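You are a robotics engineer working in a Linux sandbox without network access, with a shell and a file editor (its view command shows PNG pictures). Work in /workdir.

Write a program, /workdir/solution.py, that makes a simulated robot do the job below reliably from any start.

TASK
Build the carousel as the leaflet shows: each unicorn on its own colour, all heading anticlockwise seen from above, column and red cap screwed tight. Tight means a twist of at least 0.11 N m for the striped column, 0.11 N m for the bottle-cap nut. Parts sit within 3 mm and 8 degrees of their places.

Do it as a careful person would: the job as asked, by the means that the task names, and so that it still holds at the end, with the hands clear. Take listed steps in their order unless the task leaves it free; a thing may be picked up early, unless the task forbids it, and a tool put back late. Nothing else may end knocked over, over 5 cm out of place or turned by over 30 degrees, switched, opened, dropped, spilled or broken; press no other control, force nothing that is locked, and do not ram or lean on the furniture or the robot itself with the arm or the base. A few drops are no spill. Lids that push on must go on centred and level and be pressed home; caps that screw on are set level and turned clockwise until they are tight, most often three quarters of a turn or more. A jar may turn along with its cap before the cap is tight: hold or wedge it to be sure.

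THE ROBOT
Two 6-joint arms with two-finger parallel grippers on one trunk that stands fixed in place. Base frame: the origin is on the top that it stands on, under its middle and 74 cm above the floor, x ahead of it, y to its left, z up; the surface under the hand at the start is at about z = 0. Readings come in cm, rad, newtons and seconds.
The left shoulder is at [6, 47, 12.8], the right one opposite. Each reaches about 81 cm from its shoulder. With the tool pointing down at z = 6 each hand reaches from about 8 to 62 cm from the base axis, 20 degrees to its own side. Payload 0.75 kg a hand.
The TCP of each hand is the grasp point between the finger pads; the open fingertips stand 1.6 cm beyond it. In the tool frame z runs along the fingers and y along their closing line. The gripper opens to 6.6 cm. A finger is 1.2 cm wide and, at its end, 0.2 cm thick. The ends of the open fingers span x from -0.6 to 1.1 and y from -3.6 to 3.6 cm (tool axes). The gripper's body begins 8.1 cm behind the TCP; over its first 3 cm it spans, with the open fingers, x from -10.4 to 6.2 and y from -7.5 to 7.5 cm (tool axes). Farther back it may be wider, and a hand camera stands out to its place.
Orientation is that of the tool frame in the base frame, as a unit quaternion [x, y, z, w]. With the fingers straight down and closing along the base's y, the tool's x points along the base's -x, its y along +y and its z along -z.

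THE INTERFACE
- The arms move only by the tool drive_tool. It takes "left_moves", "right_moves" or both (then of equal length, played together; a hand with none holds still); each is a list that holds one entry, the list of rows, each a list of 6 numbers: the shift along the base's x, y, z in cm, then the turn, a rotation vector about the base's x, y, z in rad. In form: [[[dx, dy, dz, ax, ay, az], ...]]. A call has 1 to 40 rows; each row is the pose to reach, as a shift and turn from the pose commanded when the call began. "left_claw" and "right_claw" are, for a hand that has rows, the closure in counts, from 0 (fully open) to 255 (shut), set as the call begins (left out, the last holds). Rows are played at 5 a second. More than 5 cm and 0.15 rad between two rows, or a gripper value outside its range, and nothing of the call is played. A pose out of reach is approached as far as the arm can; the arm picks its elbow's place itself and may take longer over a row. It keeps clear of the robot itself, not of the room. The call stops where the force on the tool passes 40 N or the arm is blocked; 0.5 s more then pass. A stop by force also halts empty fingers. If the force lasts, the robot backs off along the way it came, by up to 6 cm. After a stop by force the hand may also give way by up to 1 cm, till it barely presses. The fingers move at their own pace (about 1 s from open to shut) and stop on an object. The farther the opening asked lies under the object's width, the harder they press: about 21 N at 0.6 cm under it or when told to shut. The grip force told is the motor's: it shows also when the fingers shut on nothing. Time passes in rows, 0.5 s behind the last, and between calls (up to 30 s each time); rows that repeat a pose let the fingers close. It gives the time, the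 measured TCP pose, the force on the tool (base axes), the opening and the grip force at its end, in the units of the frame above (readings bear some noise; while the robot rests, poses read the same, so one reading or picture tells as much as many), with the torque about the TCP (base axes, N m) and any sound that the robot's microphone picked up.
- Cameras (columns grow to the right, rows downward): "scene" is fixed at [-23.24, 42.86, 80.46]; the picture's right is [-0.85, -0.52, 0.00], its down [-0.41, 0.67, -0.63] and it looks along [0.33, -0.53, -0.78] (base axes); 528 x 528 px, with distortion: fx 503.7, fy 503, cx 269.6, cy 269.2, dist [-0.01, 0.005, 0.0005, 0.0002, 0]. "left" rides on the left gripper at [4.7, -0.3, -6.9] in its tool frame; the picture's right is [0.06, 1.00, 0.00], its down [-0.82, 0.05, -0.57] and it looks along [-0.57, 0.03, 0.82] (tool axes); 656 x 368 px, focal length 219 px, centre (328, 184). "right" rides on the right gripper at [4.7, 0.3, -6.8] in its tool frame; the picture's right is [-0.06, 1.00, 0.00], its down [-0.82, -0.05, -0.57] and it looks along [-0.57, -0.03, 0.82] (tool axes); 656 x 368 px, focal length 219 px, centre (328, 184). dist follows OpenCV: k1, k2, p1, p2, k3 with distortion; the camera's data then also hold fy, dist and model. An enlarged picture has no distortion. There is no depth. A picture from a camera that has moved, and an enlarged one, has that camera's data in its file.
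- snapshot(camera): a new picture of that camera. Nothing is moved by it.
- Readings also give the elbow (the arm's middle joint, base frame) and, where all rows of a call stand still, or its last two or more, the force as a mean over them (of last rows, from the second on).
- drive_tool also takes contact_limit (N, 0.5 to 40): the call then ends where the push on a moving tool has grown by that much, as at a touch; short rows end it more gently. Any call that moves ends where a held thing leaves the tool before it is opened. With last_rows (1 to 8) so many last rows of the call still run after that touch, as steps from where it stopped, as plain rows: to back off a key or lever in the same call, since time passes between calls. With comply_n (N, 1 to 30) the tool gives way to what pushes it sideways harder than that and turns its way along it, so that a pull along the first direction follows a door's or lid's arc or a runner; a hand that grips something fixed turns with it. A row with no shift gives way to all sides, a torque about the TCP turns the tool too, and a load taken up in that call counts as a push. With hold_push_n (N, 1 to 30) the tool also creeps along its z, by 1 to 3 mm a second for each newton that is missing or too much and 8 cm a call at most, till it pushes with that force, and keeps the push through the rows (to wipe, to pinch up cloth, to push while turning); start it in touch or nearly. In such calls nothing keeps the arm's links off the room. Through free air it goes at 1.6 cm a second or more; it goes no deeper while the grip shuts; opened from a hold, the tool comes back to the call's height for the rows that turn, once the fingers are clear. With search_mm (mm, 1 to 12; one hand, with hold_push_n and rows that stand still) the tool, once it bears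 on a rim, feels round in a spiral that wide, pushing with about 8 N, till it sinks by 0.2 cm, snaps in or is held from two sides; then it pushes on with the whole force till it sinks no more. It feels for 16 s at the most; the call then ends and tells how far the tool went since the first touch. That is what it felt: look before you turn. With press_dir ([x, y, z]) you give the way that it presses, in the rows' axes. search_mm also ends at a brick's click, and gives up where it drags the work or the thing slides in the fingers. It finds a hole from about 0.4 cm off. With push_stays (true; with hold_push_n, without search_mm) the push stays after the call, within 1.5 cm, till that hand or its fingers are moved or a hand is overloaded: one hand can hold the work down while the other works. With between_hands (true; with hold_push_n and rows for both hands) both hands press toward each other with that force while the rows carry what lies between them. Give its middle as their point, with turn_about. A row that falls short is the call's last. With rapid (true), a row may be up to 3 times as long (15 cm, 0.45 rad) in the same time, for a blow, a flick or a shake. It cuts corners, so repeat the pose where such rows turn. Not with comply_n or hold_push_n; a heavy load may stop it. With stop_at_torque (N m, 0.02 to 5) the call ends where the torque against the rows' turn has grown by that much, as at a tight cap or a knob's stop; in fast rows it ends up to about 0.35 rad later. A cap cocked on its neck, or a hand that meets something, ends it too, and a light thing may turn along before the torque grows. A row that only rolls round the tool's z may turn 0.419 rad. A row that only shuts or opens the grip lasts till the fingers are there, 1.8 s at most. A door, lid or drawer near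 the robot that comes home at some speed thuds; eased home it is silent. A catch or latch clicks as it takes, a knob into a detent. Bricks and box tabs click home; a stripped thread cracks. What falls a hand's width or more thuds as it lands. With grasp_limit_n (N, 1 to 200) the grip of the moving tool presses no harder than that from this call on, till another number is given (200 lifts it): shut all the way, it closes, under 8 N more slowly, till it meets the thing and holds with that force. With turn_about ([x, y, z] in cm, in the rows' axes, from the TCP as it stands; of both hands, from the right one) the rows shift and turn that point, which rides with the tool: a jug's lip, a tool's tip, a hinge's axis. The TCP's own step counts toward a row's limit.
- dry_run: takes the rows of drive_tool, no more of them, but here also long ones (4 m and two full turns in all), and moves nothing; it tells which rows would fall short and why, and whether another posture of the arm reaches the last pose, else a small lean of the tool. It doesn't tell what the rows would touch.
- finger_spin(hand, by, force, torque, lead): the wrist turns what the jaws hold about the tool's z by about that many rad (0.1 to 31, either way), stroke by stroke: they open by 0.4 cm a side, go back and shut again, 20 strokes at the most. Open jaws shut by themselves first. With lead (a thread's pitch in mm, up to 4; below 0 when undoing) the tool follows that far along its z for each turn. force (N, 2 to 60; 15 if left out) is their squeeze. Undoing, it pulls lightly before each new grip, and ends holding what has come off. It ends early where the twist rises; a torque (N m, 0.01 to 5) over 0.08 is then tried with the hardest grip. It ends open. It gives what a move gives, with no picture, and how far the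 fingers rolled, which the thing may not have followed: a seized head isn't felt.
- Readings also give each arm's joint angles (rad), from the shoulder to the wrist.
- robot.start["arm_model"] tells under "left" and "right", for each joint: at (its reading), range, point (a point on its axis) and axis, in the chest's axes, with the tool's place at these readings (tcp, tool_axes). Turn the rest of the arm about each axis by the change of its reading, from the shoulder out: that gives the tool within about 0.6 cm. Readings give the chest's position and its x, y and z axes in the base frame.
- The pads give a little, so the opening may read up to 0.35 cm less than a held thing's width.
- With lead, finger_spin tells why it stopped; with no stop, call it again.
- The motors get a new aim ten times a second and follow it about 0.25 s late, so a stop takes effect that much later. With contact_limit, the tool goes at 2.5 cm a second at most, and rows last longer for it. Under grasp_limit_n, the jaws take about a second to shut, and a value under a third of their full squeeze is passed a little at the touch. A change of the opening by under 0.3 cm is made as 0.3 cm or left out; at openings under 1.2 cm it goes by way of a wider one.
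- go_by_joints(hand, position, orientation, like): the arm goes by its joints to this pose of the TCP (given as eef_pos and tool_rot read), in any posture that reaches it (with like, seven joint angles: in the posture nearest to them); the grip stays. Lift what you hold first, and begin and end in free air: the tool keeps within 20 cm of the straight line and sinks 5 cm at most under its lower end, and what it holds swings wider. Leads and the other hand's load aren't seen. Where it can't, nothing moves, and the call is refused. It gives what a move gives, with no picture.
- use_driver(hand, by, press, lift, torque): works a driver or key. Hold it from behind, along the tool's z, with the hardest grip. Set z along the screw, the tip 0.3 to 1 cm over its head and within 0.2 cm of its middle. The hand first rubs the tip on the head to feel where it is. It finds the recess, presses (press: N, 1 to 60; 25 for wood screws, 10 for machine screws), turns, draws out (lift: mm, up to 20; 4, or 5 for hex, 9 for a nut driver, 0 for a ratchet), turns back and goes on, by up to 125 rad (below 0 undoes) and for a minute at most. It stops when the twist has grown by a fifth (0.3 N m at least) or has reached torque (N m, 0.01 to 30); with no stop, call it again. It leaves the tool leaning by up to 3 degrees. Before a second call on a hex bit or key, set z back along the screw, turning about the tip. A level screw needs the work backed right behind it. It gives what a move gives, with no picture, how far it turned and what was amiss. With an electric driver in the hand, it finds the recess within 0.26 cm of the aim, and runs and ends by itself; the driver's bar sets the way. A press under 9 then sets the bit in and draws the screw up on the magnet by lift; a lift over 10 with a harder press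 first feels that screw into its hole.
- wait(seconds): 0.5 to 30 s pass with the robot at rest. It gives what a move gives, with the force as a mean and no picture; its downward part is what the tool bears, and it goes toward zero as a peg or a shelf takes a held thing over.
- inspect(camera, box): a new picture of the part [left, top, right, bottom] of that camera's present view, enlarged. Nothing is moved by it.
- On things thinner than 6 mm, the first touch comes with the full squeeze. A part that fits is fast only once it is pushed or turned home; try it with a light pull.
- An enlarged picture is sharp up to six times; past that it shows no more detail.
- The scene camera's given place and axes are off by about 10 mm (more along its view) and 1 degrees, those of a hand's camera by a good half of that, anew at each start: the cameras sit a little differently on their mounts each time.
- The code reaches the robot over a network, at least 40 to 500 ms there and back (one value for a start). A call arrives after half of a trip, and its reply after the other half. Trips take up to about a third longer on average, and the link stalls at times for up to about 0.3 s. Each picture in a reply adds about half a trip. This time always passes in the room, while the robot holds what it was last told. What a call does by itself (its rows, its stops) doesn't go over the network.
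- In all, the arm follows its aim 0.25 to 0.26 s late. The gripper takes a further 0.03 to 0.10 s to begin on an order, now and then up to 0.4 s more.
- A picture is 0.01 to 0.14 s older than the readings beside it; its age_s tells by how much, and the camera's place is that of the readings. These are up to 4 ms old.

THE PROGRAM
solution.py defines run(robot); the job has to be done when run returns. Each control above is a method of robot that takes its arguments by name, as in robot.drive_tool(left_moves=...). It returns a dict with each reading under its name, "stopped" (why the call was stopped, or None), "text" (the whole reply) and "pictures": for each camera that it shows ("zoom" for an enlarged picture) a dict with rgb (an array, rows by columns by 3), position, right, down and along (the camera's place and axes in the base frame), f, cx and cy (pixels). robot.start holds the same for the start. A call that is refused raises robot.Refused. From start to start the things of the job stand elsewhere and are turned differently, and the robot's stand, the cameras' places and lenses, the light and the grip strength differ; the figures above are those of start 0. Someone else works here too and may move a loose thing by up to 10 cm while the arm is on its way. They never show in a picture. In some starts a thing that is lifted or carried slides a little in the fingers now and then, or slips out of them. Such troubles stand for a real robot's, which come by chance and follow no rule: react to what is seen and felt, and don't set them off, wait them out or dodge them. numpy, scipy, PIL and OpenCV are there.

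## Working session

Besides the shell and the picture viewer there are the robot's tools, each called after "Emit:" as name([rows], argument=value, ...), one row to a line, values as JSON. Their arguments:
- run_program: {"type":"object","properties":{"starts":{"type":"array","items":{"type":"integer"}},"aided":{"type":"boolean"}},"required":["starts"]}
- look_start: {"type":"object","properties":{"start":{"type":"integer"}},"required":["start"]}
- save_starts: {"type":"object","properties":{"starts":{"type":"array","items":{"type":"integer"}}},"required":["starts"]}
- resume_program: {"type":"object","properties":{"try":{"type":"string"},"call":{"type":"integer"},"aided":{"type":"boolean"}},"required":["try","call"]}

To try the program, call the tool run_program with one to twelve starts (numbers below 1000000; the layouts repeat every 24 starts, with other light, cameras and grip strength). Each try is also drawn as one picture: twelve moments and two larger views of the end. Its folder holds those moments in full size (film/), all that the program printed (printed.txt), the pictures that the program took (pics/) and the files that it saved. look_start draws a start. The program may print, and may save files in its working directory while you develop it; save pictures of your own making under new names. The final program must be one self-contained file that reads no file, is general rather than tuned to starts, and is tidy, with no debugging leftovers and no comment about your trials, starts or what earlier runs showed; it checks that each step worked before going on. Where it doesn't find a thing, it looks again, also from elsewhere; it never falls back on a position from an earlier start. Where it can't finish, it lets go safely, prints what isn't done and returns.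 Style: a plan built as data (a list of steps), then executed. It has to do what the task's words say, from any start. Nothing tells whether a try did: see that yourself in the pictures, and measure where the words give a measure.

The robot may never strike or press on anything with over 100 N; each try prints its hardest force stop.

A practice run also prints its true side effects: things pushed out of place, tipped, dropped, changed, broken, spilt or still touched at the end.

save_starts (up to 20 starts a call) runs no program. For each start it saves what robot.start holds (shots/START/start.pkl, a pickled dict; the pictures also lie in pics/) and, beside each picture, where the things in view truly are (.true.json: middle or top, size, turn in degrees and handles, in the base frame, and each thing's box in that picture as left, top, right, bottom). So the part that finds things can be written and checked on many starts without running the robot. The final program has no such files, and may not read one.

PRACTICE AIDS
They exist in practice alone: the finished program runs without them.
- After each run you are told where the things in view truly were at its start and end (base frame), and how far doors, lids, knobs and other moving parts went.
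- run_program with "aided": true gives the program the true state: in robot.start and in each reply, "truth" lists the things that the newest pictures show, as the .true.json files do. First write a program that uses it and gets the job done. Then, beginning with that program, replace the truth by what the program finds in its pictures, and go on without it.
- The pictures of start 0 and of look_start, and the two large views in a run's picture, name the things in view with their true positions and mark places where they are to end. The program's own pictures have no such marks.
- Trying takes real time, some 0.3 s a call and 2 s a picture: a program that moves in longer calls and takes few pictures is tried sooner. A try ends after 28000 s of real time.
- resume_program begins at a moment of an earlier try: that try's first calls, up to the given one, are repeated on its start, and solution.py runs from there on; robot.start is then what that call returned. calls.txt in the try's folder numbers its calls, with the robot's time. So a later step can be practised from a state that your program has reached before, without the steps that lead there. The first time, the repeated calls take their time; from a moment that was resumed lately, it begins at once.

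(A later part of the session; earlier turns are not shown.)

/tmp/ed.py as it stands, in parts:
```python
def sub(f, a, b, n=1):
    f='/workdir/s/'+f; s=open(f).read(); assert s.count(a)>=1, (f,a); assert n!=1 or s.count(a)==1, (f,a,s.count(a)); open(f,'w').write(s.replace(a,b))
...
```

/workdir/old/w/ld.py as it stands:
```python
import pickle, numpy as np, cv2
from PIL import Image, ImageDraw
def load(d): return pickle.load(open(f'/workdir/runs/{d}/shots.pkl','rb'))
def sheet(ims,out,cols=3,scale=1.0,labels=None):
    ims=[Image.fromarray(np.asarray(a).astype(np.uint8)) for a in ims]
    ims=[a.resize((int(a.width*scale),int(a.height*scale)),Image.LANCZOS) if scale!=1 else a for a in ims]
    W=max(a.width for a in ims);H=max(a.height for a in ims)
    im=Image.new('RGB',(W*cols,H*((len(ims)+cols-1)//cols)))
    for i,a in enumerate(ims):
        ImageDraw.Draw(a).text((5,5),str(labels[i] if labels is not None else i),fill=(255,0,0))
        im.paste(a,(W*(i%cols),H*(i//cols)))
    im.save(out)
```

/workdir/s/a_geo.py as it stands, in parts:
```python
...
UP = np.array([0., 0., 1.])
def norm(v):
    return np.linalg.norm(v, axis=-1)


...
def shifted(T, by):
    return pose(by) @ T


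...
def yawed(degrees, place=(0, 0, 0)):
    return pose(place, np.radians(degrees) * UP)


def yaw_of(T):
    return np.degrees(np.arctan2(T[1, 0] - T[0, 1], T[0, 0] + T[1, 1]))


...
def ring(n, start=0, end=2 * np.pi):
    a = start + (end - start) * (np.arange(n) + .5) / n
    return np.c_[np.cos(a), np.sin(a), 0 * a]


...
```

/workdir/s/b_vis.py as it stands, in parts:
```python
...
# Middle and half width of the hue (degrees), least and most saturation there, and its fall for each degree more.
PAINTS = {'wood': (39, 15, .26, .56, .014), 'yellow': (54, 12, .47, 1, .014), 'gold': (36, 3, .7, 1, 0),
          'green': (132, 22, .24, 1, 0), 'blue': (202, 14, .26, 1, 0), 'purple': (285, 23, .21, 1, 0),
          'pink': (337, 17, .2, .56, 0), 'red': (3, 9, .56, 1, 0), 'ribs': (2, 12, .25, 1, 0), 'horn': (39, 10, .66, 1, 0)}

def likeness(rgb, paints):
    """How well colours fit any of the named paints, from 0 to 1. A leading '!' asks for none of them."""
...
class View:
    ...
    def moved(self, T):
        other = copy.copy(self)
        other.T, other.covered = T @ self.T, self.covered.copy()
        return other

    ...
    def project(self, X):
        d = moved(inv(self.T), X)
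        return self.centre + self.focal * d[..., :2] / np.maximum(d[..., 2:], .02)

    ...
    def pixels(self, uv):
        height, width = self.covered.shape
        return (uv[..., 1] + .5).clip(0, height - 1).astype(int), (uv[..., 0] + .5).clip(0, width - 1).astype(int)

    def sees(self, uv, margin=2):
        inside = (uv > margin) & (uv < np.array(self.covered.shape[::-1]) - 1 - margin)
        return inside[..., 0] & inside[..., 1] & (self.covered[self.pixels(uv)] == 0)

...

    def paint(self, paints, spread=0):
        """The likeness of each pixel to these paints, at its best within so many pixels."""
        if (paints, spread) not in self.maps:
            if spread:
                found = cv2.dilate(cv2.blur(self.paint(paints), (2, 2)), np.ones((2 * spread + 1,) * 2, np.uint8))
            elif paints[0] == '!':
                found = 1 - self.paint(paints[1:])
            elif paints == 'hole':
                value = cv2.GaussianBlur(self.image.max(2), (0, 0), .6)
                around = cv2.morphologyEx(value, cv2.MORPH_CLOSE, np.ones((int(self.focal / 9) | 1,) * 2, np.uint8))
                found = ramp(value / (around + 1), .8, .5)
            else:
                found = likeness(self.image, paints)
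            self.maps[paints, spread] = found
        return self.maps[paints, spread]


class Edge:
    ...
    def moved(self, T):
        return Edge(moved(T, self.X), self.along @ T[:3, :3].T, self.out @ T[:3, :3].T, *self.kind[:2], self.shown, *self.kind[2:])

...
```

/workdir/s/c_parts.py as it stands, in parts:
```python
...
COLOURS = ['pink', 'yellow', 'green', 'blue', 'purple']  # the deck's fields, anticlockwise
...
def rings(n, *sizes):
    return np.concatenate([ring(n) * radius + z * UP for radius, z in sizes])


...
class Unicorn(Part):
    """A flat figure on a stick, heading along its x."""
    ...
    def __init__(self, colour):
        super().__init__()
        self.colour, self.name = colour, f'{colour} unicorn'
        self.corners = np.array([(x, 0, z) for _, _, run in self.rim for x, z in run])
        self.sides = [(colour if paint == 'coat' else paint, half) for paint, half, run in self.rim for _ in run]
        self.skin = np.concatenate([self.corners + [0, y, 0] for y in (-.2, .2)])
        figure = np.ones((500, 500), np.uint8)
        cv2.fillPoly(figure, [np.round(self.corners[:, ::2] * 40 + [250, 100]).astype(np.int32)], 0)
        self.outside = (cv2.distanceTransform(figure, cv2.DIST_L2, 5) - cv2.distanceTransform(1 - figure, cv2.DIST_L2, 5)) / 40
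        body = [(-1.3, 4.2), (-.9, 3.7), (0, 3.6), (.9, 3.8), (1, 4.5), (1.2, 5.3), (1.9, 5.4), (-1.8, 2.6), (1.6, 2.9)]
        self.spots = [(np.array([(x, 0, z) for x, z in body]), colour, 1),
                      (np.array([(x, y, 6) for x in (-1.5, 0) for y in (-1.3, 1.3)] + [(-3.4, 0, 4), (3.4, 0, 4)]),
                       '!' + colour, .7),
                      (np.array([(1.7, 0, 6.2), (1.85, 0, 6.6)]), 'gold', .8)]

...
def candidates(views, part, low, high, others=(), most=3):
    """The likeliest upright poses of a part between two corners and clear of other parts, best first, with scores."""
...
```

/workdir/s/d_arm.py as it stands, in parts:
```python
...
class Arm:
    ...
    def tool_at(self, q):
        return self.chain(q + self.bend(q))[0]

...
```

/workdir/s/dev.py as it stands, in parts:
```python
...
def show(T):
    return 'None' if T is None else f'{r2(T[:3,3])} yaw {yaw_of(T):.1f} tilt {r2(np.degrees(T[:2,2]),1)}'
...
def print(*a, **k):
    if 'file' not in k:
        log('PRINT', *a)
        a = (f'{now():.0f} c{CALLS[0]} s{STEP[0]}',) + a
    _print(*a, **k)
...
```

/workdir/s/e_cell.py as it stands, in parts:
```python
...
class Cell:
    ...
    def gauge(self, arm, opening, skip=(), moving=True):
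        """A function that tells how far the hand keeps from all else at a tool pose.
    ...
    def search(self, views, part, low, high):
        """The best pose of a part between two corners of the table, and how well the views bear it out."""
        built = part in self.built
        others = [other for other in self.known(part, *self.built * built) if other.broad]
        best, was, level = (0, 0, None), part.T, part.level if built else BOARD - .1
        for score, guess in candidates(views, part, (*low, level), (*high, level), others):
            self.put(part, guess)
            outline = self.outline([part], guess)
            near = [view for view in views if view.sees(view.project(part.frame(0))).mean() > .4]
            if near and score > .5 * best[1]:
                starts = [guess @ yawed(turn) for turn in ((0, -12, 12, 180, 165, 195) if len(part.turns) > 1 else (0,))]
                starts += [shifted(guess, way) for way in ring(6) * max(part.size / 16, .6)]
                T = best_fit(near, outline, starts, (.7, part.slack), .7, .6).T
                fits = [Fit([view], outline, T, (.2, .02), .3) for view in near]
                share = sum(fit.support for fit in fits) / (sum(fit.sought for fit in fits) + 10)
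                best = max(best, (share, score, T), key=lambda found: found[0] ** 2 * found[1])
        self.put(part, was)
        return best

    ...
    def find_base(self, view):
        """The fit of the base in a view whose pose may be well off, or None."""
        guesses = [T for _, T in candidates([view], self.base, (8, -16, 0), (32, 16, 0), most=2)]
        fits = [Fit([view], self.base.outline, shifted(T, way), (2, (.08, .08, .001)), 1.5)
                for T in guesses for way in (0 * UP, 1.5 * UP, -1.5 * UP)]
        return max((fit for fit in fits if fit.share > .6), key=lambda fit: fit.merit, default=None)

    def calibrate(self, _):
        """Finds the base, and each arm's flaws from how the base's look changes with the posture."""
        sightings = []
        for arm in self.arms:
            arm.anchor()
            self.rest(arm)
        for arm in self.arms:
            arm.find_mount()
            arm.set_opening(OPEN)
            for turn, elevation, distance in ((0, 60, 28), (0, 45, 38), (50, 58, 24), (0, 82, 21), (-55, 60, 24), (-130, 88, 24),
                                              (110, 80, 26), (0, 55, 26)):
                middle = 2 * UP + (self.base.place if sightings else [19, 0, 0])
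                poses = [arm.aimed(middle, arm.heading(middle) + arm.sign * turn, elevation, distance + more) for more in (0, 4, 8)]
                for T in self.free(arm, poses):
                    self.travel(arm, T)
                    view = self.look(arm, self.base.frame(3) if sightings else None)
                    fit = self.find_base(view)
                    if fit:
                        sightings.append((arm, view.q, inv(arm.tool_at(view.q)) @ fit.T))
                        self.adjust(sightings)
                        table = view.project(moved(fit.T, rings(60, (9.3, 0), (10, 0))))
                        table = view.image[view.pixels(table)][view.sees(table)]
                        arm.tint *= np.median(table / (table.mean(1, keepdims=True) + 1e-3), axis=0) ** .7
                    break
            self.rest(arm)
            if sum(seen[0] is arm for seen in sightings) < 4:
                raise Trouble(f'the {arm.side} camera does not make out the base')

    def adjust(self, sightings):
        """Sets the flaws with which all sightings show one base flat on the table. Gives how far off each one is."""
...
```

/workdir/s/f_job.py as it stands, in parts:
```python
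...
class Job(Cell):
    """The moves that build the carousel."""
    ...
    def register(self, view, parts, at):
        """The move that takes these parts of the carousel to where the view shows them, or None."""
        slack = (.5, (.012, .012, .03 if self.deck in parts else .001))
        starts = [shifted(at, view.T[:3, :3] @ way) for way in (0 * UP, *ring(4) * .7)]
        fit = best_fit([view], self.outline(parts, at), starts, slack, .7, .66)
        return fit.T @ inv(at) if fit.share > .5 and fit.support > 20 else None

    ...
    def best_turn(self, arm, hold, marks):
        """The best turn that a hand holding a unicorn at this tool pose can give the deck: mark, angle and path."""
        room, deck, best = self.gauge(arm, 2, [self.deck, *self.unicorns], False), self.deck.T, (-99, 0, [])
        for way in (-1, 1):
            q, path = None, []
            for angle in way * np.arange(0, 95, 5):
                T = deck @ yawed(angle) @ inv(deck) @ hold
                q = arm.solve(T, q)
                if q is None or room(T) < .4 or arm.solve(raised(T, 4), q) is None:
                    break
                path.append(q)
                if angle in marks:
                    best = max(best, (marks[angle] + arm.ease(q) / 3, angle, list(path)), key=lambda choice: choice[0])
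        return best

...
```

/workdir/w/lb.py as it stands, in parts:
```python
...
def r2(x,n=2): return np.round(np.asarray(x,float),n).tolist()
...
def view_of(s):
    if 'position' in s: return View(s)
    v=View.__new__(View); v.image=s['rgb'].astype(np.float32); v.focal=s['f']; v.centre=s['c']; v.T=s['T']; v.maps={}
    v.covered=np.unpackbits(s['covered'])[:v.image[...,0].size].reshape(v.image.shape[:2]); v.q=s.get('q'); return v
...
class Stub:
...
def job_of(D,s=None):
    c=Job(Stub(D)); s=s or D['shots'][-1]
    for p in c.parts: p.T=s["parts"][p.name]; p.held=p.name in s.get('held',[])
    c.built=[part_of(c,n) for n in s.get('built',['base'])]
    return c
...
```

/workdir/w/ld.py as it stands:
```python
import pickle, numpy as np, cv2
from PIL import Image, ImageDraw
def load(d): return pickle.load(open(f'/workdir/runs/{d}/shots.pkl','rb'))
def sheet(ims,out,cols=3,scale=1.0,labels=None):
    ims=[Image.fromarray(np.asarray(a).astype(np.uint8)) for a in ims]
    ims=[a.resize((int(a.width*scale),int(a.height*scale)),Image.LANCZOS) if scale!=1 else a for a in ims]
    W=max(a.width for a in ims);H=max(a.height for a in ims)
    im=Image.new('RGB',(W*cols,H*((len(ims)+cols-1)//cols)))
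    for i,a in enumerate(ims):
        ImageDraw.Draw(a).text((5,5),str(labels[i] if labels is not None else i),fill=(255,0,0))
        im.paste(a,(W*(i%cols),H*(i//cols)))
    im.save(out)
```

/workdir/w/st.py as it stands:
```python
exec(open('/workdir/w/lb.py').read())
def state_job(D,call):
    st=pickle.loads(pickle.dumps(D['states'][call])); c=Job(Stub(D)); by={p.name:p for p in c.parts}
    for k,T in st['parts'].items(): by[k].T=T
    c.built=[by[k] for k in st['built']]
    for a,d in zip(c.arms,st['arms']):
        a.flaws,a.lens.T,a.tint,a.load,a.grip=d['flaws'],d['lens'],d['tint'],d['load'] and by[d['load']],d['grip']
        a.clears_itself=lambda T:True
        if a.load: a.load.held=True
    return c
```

```bash
cd /workdir/w; cat > t9.py <<'EOF'
exec(open('/workdir/w/lb.py').read())
from multiprocessing import Pool
R=pickle.load(open('set.pkl','rb')); R.pop('043_start47')
P=lambda L:np.array([(x,0,z) for x,z in L])
horn=[(1.7,6.2),(1.85,6.6)]
def variants(p):
    b,n,h=p.spots; col=p.colour
    head=P([(1.2,5.3),(1.9,5.4),(1.5,5.8),(2.2,5.2)]); rear=np.array([(x,0,z) for x,z in((-1.2,5.9),(-1.9,5.6),(-1.5,6.4),(2.6,4.0))])
    return dict(old=[b,n,h],none=[b,n],horn=[b,n,(P(horn),'horn',.7)],soft=[b,n,(P(horn+[(1.5,5.6),(1.9,5.4)]),col+' horn',.9)],
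      head=[b,n,(head,col,1)],both=[b,n,(np.r_[head,P(horn)],col+' horn',1)])
def one(k):
    D=R[k]; views=[view_of(s) for s in D['shots'] if s['side']=='left']; out={}
    for col in COLOURS:
        p=Unicorn(col); T=D['true'][p.name][0]
        for name,sp in variants(p).items():
            p.spots=sp; C=candidates(views,p,(-8,4,.5),(40,44,.5))
            out[name,col]=[(sc,norm((G[:3,3]-T[:3,3])[:2]),yaw_of(inv(T)@G)) for sc,G in C]
    return out
with Pool(2) as Q: O=Q.map(one,list(R))
for name in variants(Unicorn('pink')):
    first=np.array([o[name,c][0] if o[name,c] else (0,9,0) for o in O for c in COLOURS]); sec=np.array([o[name,c][1][0] if len(o[name,c])>1 else 0 for o in O for c in COLOURS])
    a=np.abs(first[:,2]); near=first[:,1]<1
    print(name,'n',len(a),'right',(near&(a<14)).sum(),'right<25',(near&(a<25)).sum(),'flipped',(near&(a>155)).sum(),'far',(~near).sum(),'score',r2(np.percentile(first[:,0],[0,10,50])),'second',r2(np.percentile(sec/first[:,0].clip(.01),[50,90,100])),'dist',r2(np.percentile(first[:,1],[50,90,100])))
EOF
OMP_NUM_THREADS=1 timeout 570 python3 t9.py
```

```text
old n 170 right 140 right<25 151 flipped 0 far 4 score [0.16, 0.22, 0.47] second [0.37, 0.57, 0.78] dist [0.26, 0.61, 1.66]
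none n 170 right 143 right<25 144 flipped 21 far 5 score [0.66, 0.74, 0.83] second [0.44, 0.85, 0.99] dist [0.25, 0.47, 8.77]
horn n 170 right 165 right<25 168 flipped 0 far 2 score [0.31, 0.47, 0.64] second [0.4, 0.6, 0.95] dist [0.24, 0.38, 31.31]
soft n 170 right 163 right<25 164 flipped 0 far 6 score [0.54, 0.67, 0.81] second [0.4, 0.85, 0.99] dist [0.24, 0.39, 9.37]
head n 170 right 159 right<25 159 flipped 5 far 6 score [0.49, 0.62, 0.76] second [0.42, 0.8, 1.0] dist [0.25, 0.49, 9.49]
both n 170 right 168 right<25 168 flipped 0 far 2 score [0.5, 0.61, 0.76] second [0.43, 0.8, 0.99] dist [0.24, 0.42, 8.94]
```

```bash
cd /workdir/w; cat > t10.py <<'EOF'
exec(open('/workdir/w/lb.py').read())
from multiprocessing import Pool
import time
R=pickle.load(open('set.pkl','rb')); R.pop('043_start47')
P=lambda L:np.array([(x,0,z) for x,z in L])
horn=[(1.7,6.2),(1.85,6.6)]
def variants(p):
    b,n,h=p.spots[:3]; col=p.colour
    head=P([(1.2,5.3),(1.9,5.4),(1.5,5.8),(2.2,5.2)])
    return dict(horn=[b,n,(P(horn),'horn',.7)],both=[b,n,(np.r_[head,P(horn)],col+' horn',1)])
V={c:variants(Unicorn(c)) for c in COLOURS}
def one(k):
    D=R[k]; views=[view_of(s) for s in D['shots'] if s['side']=='left']; out={}
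    for name in V['pink']:
        c=job_of(D,D['shots'][0])
        for p in c.unicorns:
            p.spots=V[p.colour][name]; T=D['true'][p.name][0]; t=time.time()
            sh,sc,p.T=c.search(views,p,(-8,4),(40,44))
            out[name,p.colour]=(sh,sc,norm(p.place-T[:3,3]),yaw_of(inv(T)@p.T),time.time()-t)
    return out
with Pool(2) as Q: O=Q.map(one,list(R))
for name in V['pink']:
    a=np.array([o[name,c] for o in O for c in COLOURS]); K=[(k,c) for k in R for c in COLOURS]
    bad=(a[:,2]>.7)|(np.abs(a[:,3])>7)
    print(name,'bad',bad.sum(),'share',r2(np.percentile(a[:,0],[0,5,50])),'time',a[:,4].mean())
    for i in np.nonzero(bad|(a[:,0]<.42))[0]: print('  ',K[i],r2(a[i]))
EOF
OMP_NUM_THREADS=1 timeout 575 python3 t10.py
```

```text
horn bad 1 share [0.42, 0.5, 0.66] time 1.6580749034881592
   ('043_start32', 'blue') [0.45, 0.38, 0.76, 0.12, 2.0]
both bad 1 share [0.42, 0.5, 0.66] time 2.1080679669099696
   ('043_start32', 'blue') [0.45, 0.58, 0.76, 0.12, 2.02]
```

```bash
cd /workdir/runs; sed -n 1,45p 053_start52/log.txt | cut -c1-200; grep -h "adjust" 053_start*/log.txt | awk 'length>100' | cut -c1-150
```

```text
0 c0 == finding the base
14 c9 find_mount 0.98 [4.7, -0.18, -7.31] 
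20 c12 find_base 6x[#0 sh 0.78 sup 62 d [-0.42, 0.03, 1.72] [-1.0, -1.5, -0.0]]
22 c14 find_base 6x[#1 sh 0.88 sup 98 d [0.7, -0.21, -1.57] [-0.2, 0.4, -0.0]]
27 c16 find_base 6x[#2 sh 1.00 sup 100 d [-0.55, -0.47, 1.55] [-0.1, -0.2, -0.0]]
36 c19 find_base 6x[#3 sh 0.99 sup 101 d [0.06, 0.57, -1.46] [0.1, -0.2, -0.0]]
36 c19 adjust [0.9, 0.8, 0.9, 1.6]
42 c21 find_base 6x[#4 sh 0.99 sup 99 d [0.1, -0.31, 1.48] [-0.0, -0.0, 0.0]]
50 c27 find_mount 1.00 [4.6, 0.36, -6.16] 
56 c30 find_base 6x[#5 sh 0.88 sup 81 d [0.12, 0.07, -2.05] [-1.6, -1.7, -0.0]]
60 c32 find_base 6x[#6 sh 0.89 sup 99 d [-0.07, 0.87, -1.77] [0.1, 0.4, 0.0]]
64 c34 find_base 6x[#7 sh 1.00 sup 101 d [-0.15, -0.33, -1.63] [-0.6, 0.6, 0.0]]
64 c34 adjust [0.8, 0.8, 0.9, 1.7, 0.5, 1.4, 1.5, 3.1]
69 c36 find_base 6x[#8 sh 0.98 sup 99 d [0.13, 0.09, -1.29] [0.0, -1.0, 0.0]]
73 c38 find_base 6x[#9 sh 0.99 sup 101 d [0.3, 0.42, 1.7] [0.8, -0.2, 0.0]]
79 c40 find_base 6x[#10 sh 0.97 sup 91 d [-0.12, 0.32, -1.56] [0.6, 0.3, 0.0]]
90 c43 find_base 6x[#11 sh 0.99 sup 102 d [0.35, -0.04, -1.41] [-0.5, 1.2, 0.0]]
90 c43 adjust [0.8, 0.9, 0.9, 1.7, 0.5, 2.6, 3.6, 5.2, 1.5, 4.2, 1.5, 5.5]
97 c45 find_base 6x[#12 sh 1.00 sup 100 d [0.24, 0.78, 1.5] [-0.2, -0.8, -0.0]]
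101 c46 == finding the parts
156 c66 search deck 4 [0.41, 0.66] [5.35, -21.8, 0.26] yaw -81.3 tilt [1.1, -1.4] 
156 c66 search canopy 4 [0.32, 0.94] [22.86, -25.14, 0.45] yaw -0.0 tilt [1.0, -0.2] 
174 c72 search canopy 7 [0.45, 0.98] [23.22, -25.94, 0.5] yaw -0.0 tilt [0.5, 1.0] 
174 c72 search column 4 [0.7, 0.92] [20.82, 14.52, 0.36] yaw -0.0 tilt [-0.1, -0.3] 
174 c72 search pink unicorn 4 [0.68, 0.58] [7.05, 24.12, 0.51] yaw -93.3 tilt [-1.0, 0.4] 
174 c72 search yellow unicorn 4 [0.7, 0.78] [0.98, 24.46, 0.53] yaw -93.9 tilt [-0.7, 0.5] 
174 c72 search green unicorn 4 [0.62, 0.38] [13.01, 23.8, 0.47] yaw -94.0 tilt [0.1, 0.5] 
174 c72 search blue unicorn 4 [0.62, 0.2] [6.55, 15.07, 0.55] yaw -93.3 tilt [-0.8, 0.8] 
174 c72 search purple unicorn 4 [0.58, 0.48] [12.67, 14.73, 0.55] yaw -92.5 tilt [-1.5, 0.7] 
174 c72 search cap 4 [0.86, 0.78] [10.17, 32.62, -0.06] yaw -0.0 tilt [-3.6, 1.3] 
174 c72 search spacer 4 [0.83, 0.92] [-1.73, 17.53, 0.59] yaw 0.0 tilt [2.2, 0.3] 
174 c72 == spacer on the stud
174 c73 choose 4.3 left spacer
211 c76 refit spacer 31x[#24 sh 0.76 sup 72 d [0.24, 0.19, 0.06] [0.3, -2.2, 0.0]]
215 c78 settle n1 [-0.1, -0.02, 0.11] [-0.3, 0.1, -0.1]
215 c79 refit spacer 7x[#25 sh 0.69 sup 68 d [0.24, 0.23, -0.01] [0.1, -0.3, 0.0]]
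218 c80 settle n1 [0.05, -0.12, 0.07] [0.0, -0.0, 0.1]
220 c81 take left spacer grip [0.43, 0.0, 2.02] [0.0, -0.0, -1.0] F [-1.0, -0.6, 0.0] M [-0.28, 0.0, -0.01] open 2.49
224 c83 check_load 1x[#26 sh 0.76 sup 52 d [-0.03, -0.01, 0.03] [0.3, -0.0, 0.0]] part [-1.38, 17.92, 5.44] yaw -0.1 tilt [-0.1, -0.3] 
231 c85 check_load 1x[#27 sh 0.77 sup 52 d [0.0, 0.0, -0.0] [-0.2, 0.1, 0.0]] part [20.28, -1.95, 9.17] yaw -15.1 tilt [-0.3, -0.0] 
233 c86 settle n1 [0.11, -0.06, -0.0] [0.0, -0.1, -0.1]
237 c87 watch [10.0, -11.7, 15.2] [0.45, 0.42, -0.79]
237 c88 register True 1x[#28 sh 1.00 sup 64 d [0.02, 0.11, -0.03] [-0.1, 0.1, 0.0]]
237 c89 register True 1x[#29 sh 0.90 sup 101 d [0.26, -0.44, -0.27] [-1.2, -0.5, 0.0]]
237 c89 measure 1x[#28,29 sh 0.80 sup 74 d [0.01, -0.0, -0.01] [-0.1, 0.3, 0.0]] off [0.12, -0.21, 5.7] [0.2, -0.2, -15.0]
```

```bash
cd /workdir/s; mkdir -p old/v053; cp *.py old/v053/; cat /tmp/ed.py; python3 - <<'EOF'
exec(open('/tmp/ed.py').read())
sub('e_cell.py','''                    fit = self.find_base(view)
                    if fit:
                        sightings.append((arm, view.q, inv(arm.tool_at(view.q)) @ fit.T))
                        self.adjust(sightings)
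                        table = view.project(moved(fit.T, rings(60, (9.3, 0), (10, 0))))
                        table = view.image[view.pixels(table)][view.sees(table)]
                        arm.tint *= np.median(table / (table.mean(1, keepdims=True) + 1e-3), axis=0) ** .7
                    break
''','''                    arm.tint *= view.balance(middle + rings(60, (9.3, -2), (10, -2)))
                    fit = self.find_base(view)
                    if fit:
                        sightings.append((arm, view.q, inv(arm.tool_at(view.q)) @ fit.T))
                        self.adjust(sightings)
                    break
''')
sub('b_vis.py','''    def paint(self, paints, spread=0):''','''    def balance(self, points):
        """Takes most of the colour cast out of the picture, going by what is grey at these points. Gives that cast."""
        uv = self.project(points)
        colours = self.image[self.pixels(uv)]
        greys = colours[self.sees(uv) & (likeness(colours, 'white') > .5)]
        cast = np.median(greys / greys.mean(1, keepdims=True), axis=0) ** .7 if len(greys) > 10 else 1
        self.image, self.maps = self.image / cast, {}
        return cast

    def paint(self, paints, spread=0):''')
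sub('b_vis.py',""", 'gold': (36, 3, .7, 1, 0),
          'green': (132, 22, .24, 1, 0), 'blue': (202, 14, .26, 1, 0), 'purple': (285, 23, .21, 1, 0),
          'pink': (337, 17, .2, .56, 0), 'red': (3, 9, .56, 1, 0), 'ribs': (2, 12, .25, 1, 0), 'horn': (39, 10, .66, 1, 0)}""",""", 'horn': (39, 10, .66, 1, 0),
          'green': (132, 22, .24, 1, 0), 'blue': (202, 14, .26, 1, 0), 'purple': (285, 23, .21, 1, 0),
          'pink': (337, 17, .2, .56, 0), 'red': (3, 9, .56, 1, 0), 'ribs': (2, 12, .25, 1, 0)}""")
sub('c_parts.py','''        self.spots = [(np.array([(x, 0, z) for x, z in body]), colour, 1),
''','''        head = [(1.2, 5.3), (1.9, 5.4), (1.5, 5.8), (2.2, 5.2), (1.7, 6.2), (1.85, 6.6)]
        self.spots = [(np.array([(x, 0, z) for x, z in body]), colour, 1),
''')
sub('c_parts.py',"""(np.array([(1.7, 0, 6.2), (1.85, 0, 6.6)]), 'gold', .8)]""","""(np.array([(x, 0, z) for x, z in head]), colour + ' horn', 1)]""")
sub('e_cell.py','(0, -12, 12, 180, 165, 195)','(0, -12, 12, 180)')
sub('f_job.py','''        starts = [shifted(at, view.T[:3, :3] @ way) for way in (0 * UP, *ring(4) * .7)]
''','''        starts = [shifted(at, view.T[:3, :3] @ way) for way in (0 * UP, *ring(4) * .7)]
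        starts += [self.deck.T @ yawed(turn) @ inv(self.deck.T) @ at for turn in (-7, 7, -14, 14) if self.deck in parts]
''')
sub('f_job.py','''        room, deck, best = self.gauge(arm, 2, [self.deck, *self.unicorns], False), self.deck.T, (-99, 0, [])''','''        room, deck, best = self.gauge(arm, 2, self.built + self.unicorns, False), self.deck.T, (-99, 0, [])''')
EOF
grep -n gold *.py; cd ../w; cat > t6.py <<'EOF'
exec(open('/workdir/w/st.py').read())
D=load('053_start53'); c=Job(Stub(D)); tint=np.ones(3,np.float32)
for s in D['shots'][:8]:
    v=view_of(s); v.image=v.image/tint; tint*=v.balance(np.array([19,0,2])+rings(60,(9.3,-2),(10,-2))); f=c.find_base(v); print(r2(tint,3),v.image.dtype,f and (r2(f.share),show(f.T)))
EOF
python3 t6.py
```

```text
def sub(f, a, b, n=1):
    f='/workdir/s/'+f; s=open(f).read(); assert s.count(a)>=1, (f,a); assert n!=1 or s.count(a)==1, (f,a,s.count(a)); open(f,'w').write(s.replace(a,b))
def swap(f, start, end, new):
    f='/workdir/s/'+f; s=open(f).read(); assert s.count(start)==1, (f,start,s.count(start)); i=s.index(start); j=s.index(end,i+len(start)); open(f,'w').write(s[:i]+new+s[j:])
[0.972, 0.975, 1.052] float32 (0.99, '[19.53, -2.82, 0.02] yaw 0.0 tilt [1.7, 1.5]')
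[0.963, 0.969, 1.07] float32 (0.97, '[19.59, -3.1, 0.14] yaw -0.0 tilt [2.0, 2.0]')
[0.96, 0.965, 1.075] float32 (0.98, '[19.2, -2.47, -0.44] yaw -0.0 tilt [2.0, 1.5]')
[0.96, 0.965, 1.075] float32 (0.99, '[19.65, -2.76, -0.11] yaw -0.0 tilt [1.0, 1.3]')
[0.961, 0.965, 1.075] float32 (0.99, '[19.93, -3.08, 0.26] yaw 0.0 tilt [1.4, 1.6]')
[0.959, 0.965, 1.076] float32 (0.96, '[19.42, -2.93, -0.19] yaw 0.0 tilt [1.8, 1.7]')
[0.96, 0.965, 1.076] float32 (0.99, '[19.18, -3.08, 0.07] yaw -0.0 tilt [1.9, 1.1]')
[0.959, 0.965, 1.076] float32 (1.0, '[19.68, -2.74, 0.02] yaw 0.0 tilt [1.8, 2.1]')
```

```bash
cd /workdir/s; awk 'length>124 {print FILENAME":"FNR": "length}' [a-g]_*.py | tr '\n' ' '; echo; cat a_geo.py
```

```text
b_vis.py:123: 131 c_parts.py:108: 126 c_parts.py:194: 138 c_parts.py:200: 139 c_parts.py:241: 127 d_arm.py:196: 125 e_cell.py:33: 129 e_cell.py:73: 131 e_cell.py:74: 139 e_cell.py:183: 129 e_cell.py:186: 132 e_cell.py:229: 135 e_cell.py:240: 134 e_cell.py:248: 138 f_job.py:70: 134 f_job.py:105: 125 f_job.py:114: 131 f_job.py:199: 125 f_job.py:278: 141 f_job.py:316: 125 f_job.py:330: 130 f_job.py:331: 125 f_job.py:357: 130 g_plan.py:15: 125 
"""Builds the unicorn carousel: spacer, deck, column, five unicorns, canopy and cap. Lengths are in cm."""
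import copy
from contextlib import suppress
from functools import cache

import cv2
import numpy as np
from numpy.linalg import inv
from scipy.optimize import least_squares
from scipy.spatial.transform import Rotation


class Trouble(Exception):
    """A step did not go as it should."""


# ---------------------------------------------------------------- geometry

UP = np.array([0., 0., 1.])


def norm(v):
    return np.linalg.norm(v, axis=-1)


def unit(v):
    v = np.asarray(v, float)
    return v / np.maximum(norm(v), 1e-9)[..., None]


def ramp(x, a, b):
    return np.clip((x - a) / (b - a), 0, 1)


def wrap(angle):
    return (angle + np.pi) % (2 * np.pi) - np.pi


def pose(place=(0, 0, 0), turn=(0, 0, 0)):
    """A 4 x 4 pose from a place and a rotation vector or matrix."""
    T, turn = np.eye(4), np.array(turn, float)
    T[:3, :3] = turn if turn.ndim == 2 else cv2.Rodrigues(turn)[0]
    T[:3, 3] = place
    return T


def moved(T, X):
    return np.asarray(X, float) @ T[:3, :3].T + T[:3, 3]


def rotvec(T):
    return Rotation.from_matrix(T[:3, :3]).as_rotvec()


def gap_to(A, B):
    """The shift and the turn that lead from pose A to pose B."""
    return np.r_[B[:3, 3] - A[:3, 3], rotvec(B @ inv(A))]


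def shifted(T, by):
    return pose(by) @ T


def raised(T, height):
    return shifted(T, height * UP)


def between(A, B, share):
    gap = gap_to(A, B) * share
    return pose(A[:3, 3] + gap[:3], pose(turn=gap[3:])[:3, :3] @ A[:3, :3])


def yawed(degrees, place=(0, 0, 0)):
    return pose(place, np.radians(degrees) * UP)


def yaw_of(T):
    return np.degrees(np.arctan2(T[1, 0] - T[0, 1], T[0, 0] + T[1, 1]))


def tilt_of(T):
    return np.degrees(np.arccos(np.clip(T[2, 2], -1, 1)))


def hand_pose(place, yaw, pitch=0):
    """Fingers down, the camera looking toward yaw, and the fingertips swung that way by pitch (degrees)."""
    return yawed(yaw, place) @ pose(turn=(0, np.radians(180 - pitch), 0))


def ring(n, start=0, end=2 * np.pi):
    a = start + (end - start) * (np.arange(n) + .5) / n
    return np.c_[np.cos(a), np.sin(a), 0 * a]


def bearing(degrees):
    return yawed(degrees)[:3, 0]
```

```bash
cd /workdir/s; awk 'length>120 {print FILENAME":"FNR": "$0}' [a-g]_*.py
```

```text
b_vis.py:123:         return Edge(moved(T, self.X), self.along @ T[:3, :3].T, self.out @ T[:3, :3].T, *self.kind[:2], self.shown, *self.kind[2:])
b_vis.py:193:         row, best = np.arange(len(X)), np.argmax(score * np.exp(-.7 * (across / reach) ** 2), 1).clip(1, len(across) - 2)
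b_vis.py:195:         offset = across[best] + np.clip(.25 * (before - after) / np.minimum(before - 2 * peak + after, -1e-3), -.25, .25)
c_parts.py:28:     """A round part made of upright cylinders: radius, bottom, top, and the place of the axis if it is off the middle."""
c_parts.py:92:             enter, leave = np.sort([(low + shrink - X[:, 2]) / rise, (high - shrink - X[:, 2]) / rise], axis=0).clip(0, 1)
c_parts.py:108:     spots = [(rings(6, (3, 3), (6, 3)), 'wood', 1), (rings(16, (7.4, 2.2)), 'wood', 1), (rings(20, (9.2, 1.5)), '!wood', .85)]
c_parts.py:128:     spots = [(rings(6, (.2, 1.25)), 'hole', .9), (rings(10, (.95, 1.4)), 'wood', 1), (rings(10, (.95, 1.4)), '!hole', .9)]
c_parts.py:194:         edges = [rim, circle(7.2, 0, 90, 'pink white', '!pink').facing(eye, 1, .3), *flanks(7.2, .05, .7, eye, 14, 'pink white', '!pink'),
c_parts.py:200:             edges.append(line(apex + 1.6 * (u - slope * UP), apex + 7 * (u - slope * UP), 24, unit(slope * u + UP), 'pink white', '!pink'))
c_parts.py:222:                          (1.58, 2.26), (1.79, 2.37), (1.92, 3.38), (1.4, 3.74), (1.49, 4.03), (1.42, 4.63), (1.58, 5.13),
c_parts.py:241:         self.outside = (cv2.distanceTransform(figure, cv2.DIST_L2, 5) - cv2.distanceTransform(1 - figure, cv2.DIST_L2, 5)) / 40
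d_arm.py:148:                 return within if (within == q)[:5].all() and abs(within[5] - q[5]) <= (0 if near is None else .06) else None
d_arm.py:196:             self.call('go_by_joints', hand=self.side, position=T[:3, 3].tolist(), like=self.reading('joint angles').tolist(),
d_arm.py:214:             stopped, self.aim = self.call('drive_tool', **{f'{self.side}_moves': [rows]}, **options)['stopped'], batch[-1]
d_arm.py:289:         stopped = self.command(self.circling(axis, np.linspace(0, angle, int(angle / .14) + 2), push), stop_at_torque=.1)
e_cell.py:33:         cloud, own = np.concatenate(cloud), np.concatenate(hand_pieces(opening) + ([moved(arm.grip, load.skin)] if load else []))
e_cell.py:56:             """The least share of the wanted gap that the hand keeps from a to b, and its path, slow where it is narrow."""
e_cell.py:73:         vias = [(0, []), (15, [tuple(arm.solve(self.rest_pose(arm)))])] + [(c + 8, [v]) for c, v in around((start + goal) / 2, 10)]
e_cell.py:74:         for _, stops in sorted((a + b + c, [tuple(start), p, *via, q, tuple(goal)]) for a, p in first for b, q in last for c, via in vias):
e_cell.py:183:             for turn, elevation, distance in ((0, 60, 28), (0, 45, 38), (50, 58, 24), (0, 82, 21), (-55, 60, 24), (-130, 88, 24),
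e_cell.py:186:                 poses = [arm.aimed(middle, arm.heading(middle) + arm.sign * turn, elevation, distance + more) for more in (0, 4, 8)]
e_cell.py:206:             return np.concatenate([np.r_[(T[:3, 3] - [*x[24:], 0]) / .1, T[:2, 2] / .005] for T in seen] + [x[:24] / .03])
e_cell.py:229:         for view in self.views_of(arm, (22, 25 * arm.sign, 3), 18, [(arm.heading(places.mean(0)) + turn, 70, 33) for turn in (0, 60)]):
e_cell.py:240:             sides.append([view for x, y, yaw, elevation in ((12, 22, -90, 68), (10, 25, -175, 60), (12, 26, 90, 75), (18, 24, -5, 60))
e_cell.py:248:                 views += self.views_of(arm, part.place + 2.5 * UP, 8, [(arm.heading(part.place) + turn, 55, 24) for turn in (-70, 0, 70)])
f_job.py:14:         self.part, self.origin, self.watcher = None, None, None  # the part at hand, where it was taken from, who watches
f_job.py:64:                 choices.append((2 * min(gap, 1.5) + arm.ease(q) + setting[kind] - (180 - tilt_of(T)) / 60 - missed, grasp))
f_job.py:70:         choices = [(mark - 3 * ramp(norm(part.place - arm.shoulder), 35, 65), arm, part, grasp) for arm in self.arms for part in parts
f_job.py:71:                    if norm(part.place - arm.shoulder) < 70 for mark, grasp in [self.choose_grasp(arm, part)] if mark > -9]
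f_job.py:90:         starts = [pad @ pose(turn=(0, angle, 0)) @ inv(pad) @ grip for angle in np.radians([0, -8, 8, -18, 18, -30, 30])]
f_job.py:105:         """Puts a hand where its camera sees these points and the mark, looking as nearly along the line across as it can."""
f_job.py:114:                     merit = min(abs(bearing(yaw) @ across), .9) - 3 * hidden - distance / 50 - abs(elevation - elevations[0]) / 100
f_job.py:199:         lookouts = [raised(part.T @ grasp @ pose((0, aside, 0)), top + more) for more in (2, 5, .5) for aside in part.asides]
f_job.py:278:                 if self.in_slot(arm) if part.flat else part.thread or self.press_to(arm, seat, -.1, .3) or self.press_to(arm, seat, -.4, .6):
f_job.py:316:         """Gets the mark for serving one of these parts above the least, if setting a part aside or turning the deck does."""
f_job.py:330:         choices = [(self.best_turn(arm, part.T @ grasp, marks)[0], arm, part, grasp) for part in self.built if part.flat and marks
f_job.py:331:                    for arm in self.arms for grasp in part.grasps() if self.gauge(arm, 2, [part], False)(part.T @ grasp) > .4]
f_job.py:357:                    for q in [arm.solve(raised(part.T @ grasp, part.clearance(grasp) + .5))] if q is not None and abs(q[5]) < ROLL]
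g_plan.py:15:         *[(f'{nth} unicorn on its colour', Job.put_on, UNICORNS) for nth in ('first', 'second', 'third', 'fourth', 'fifth')],
```

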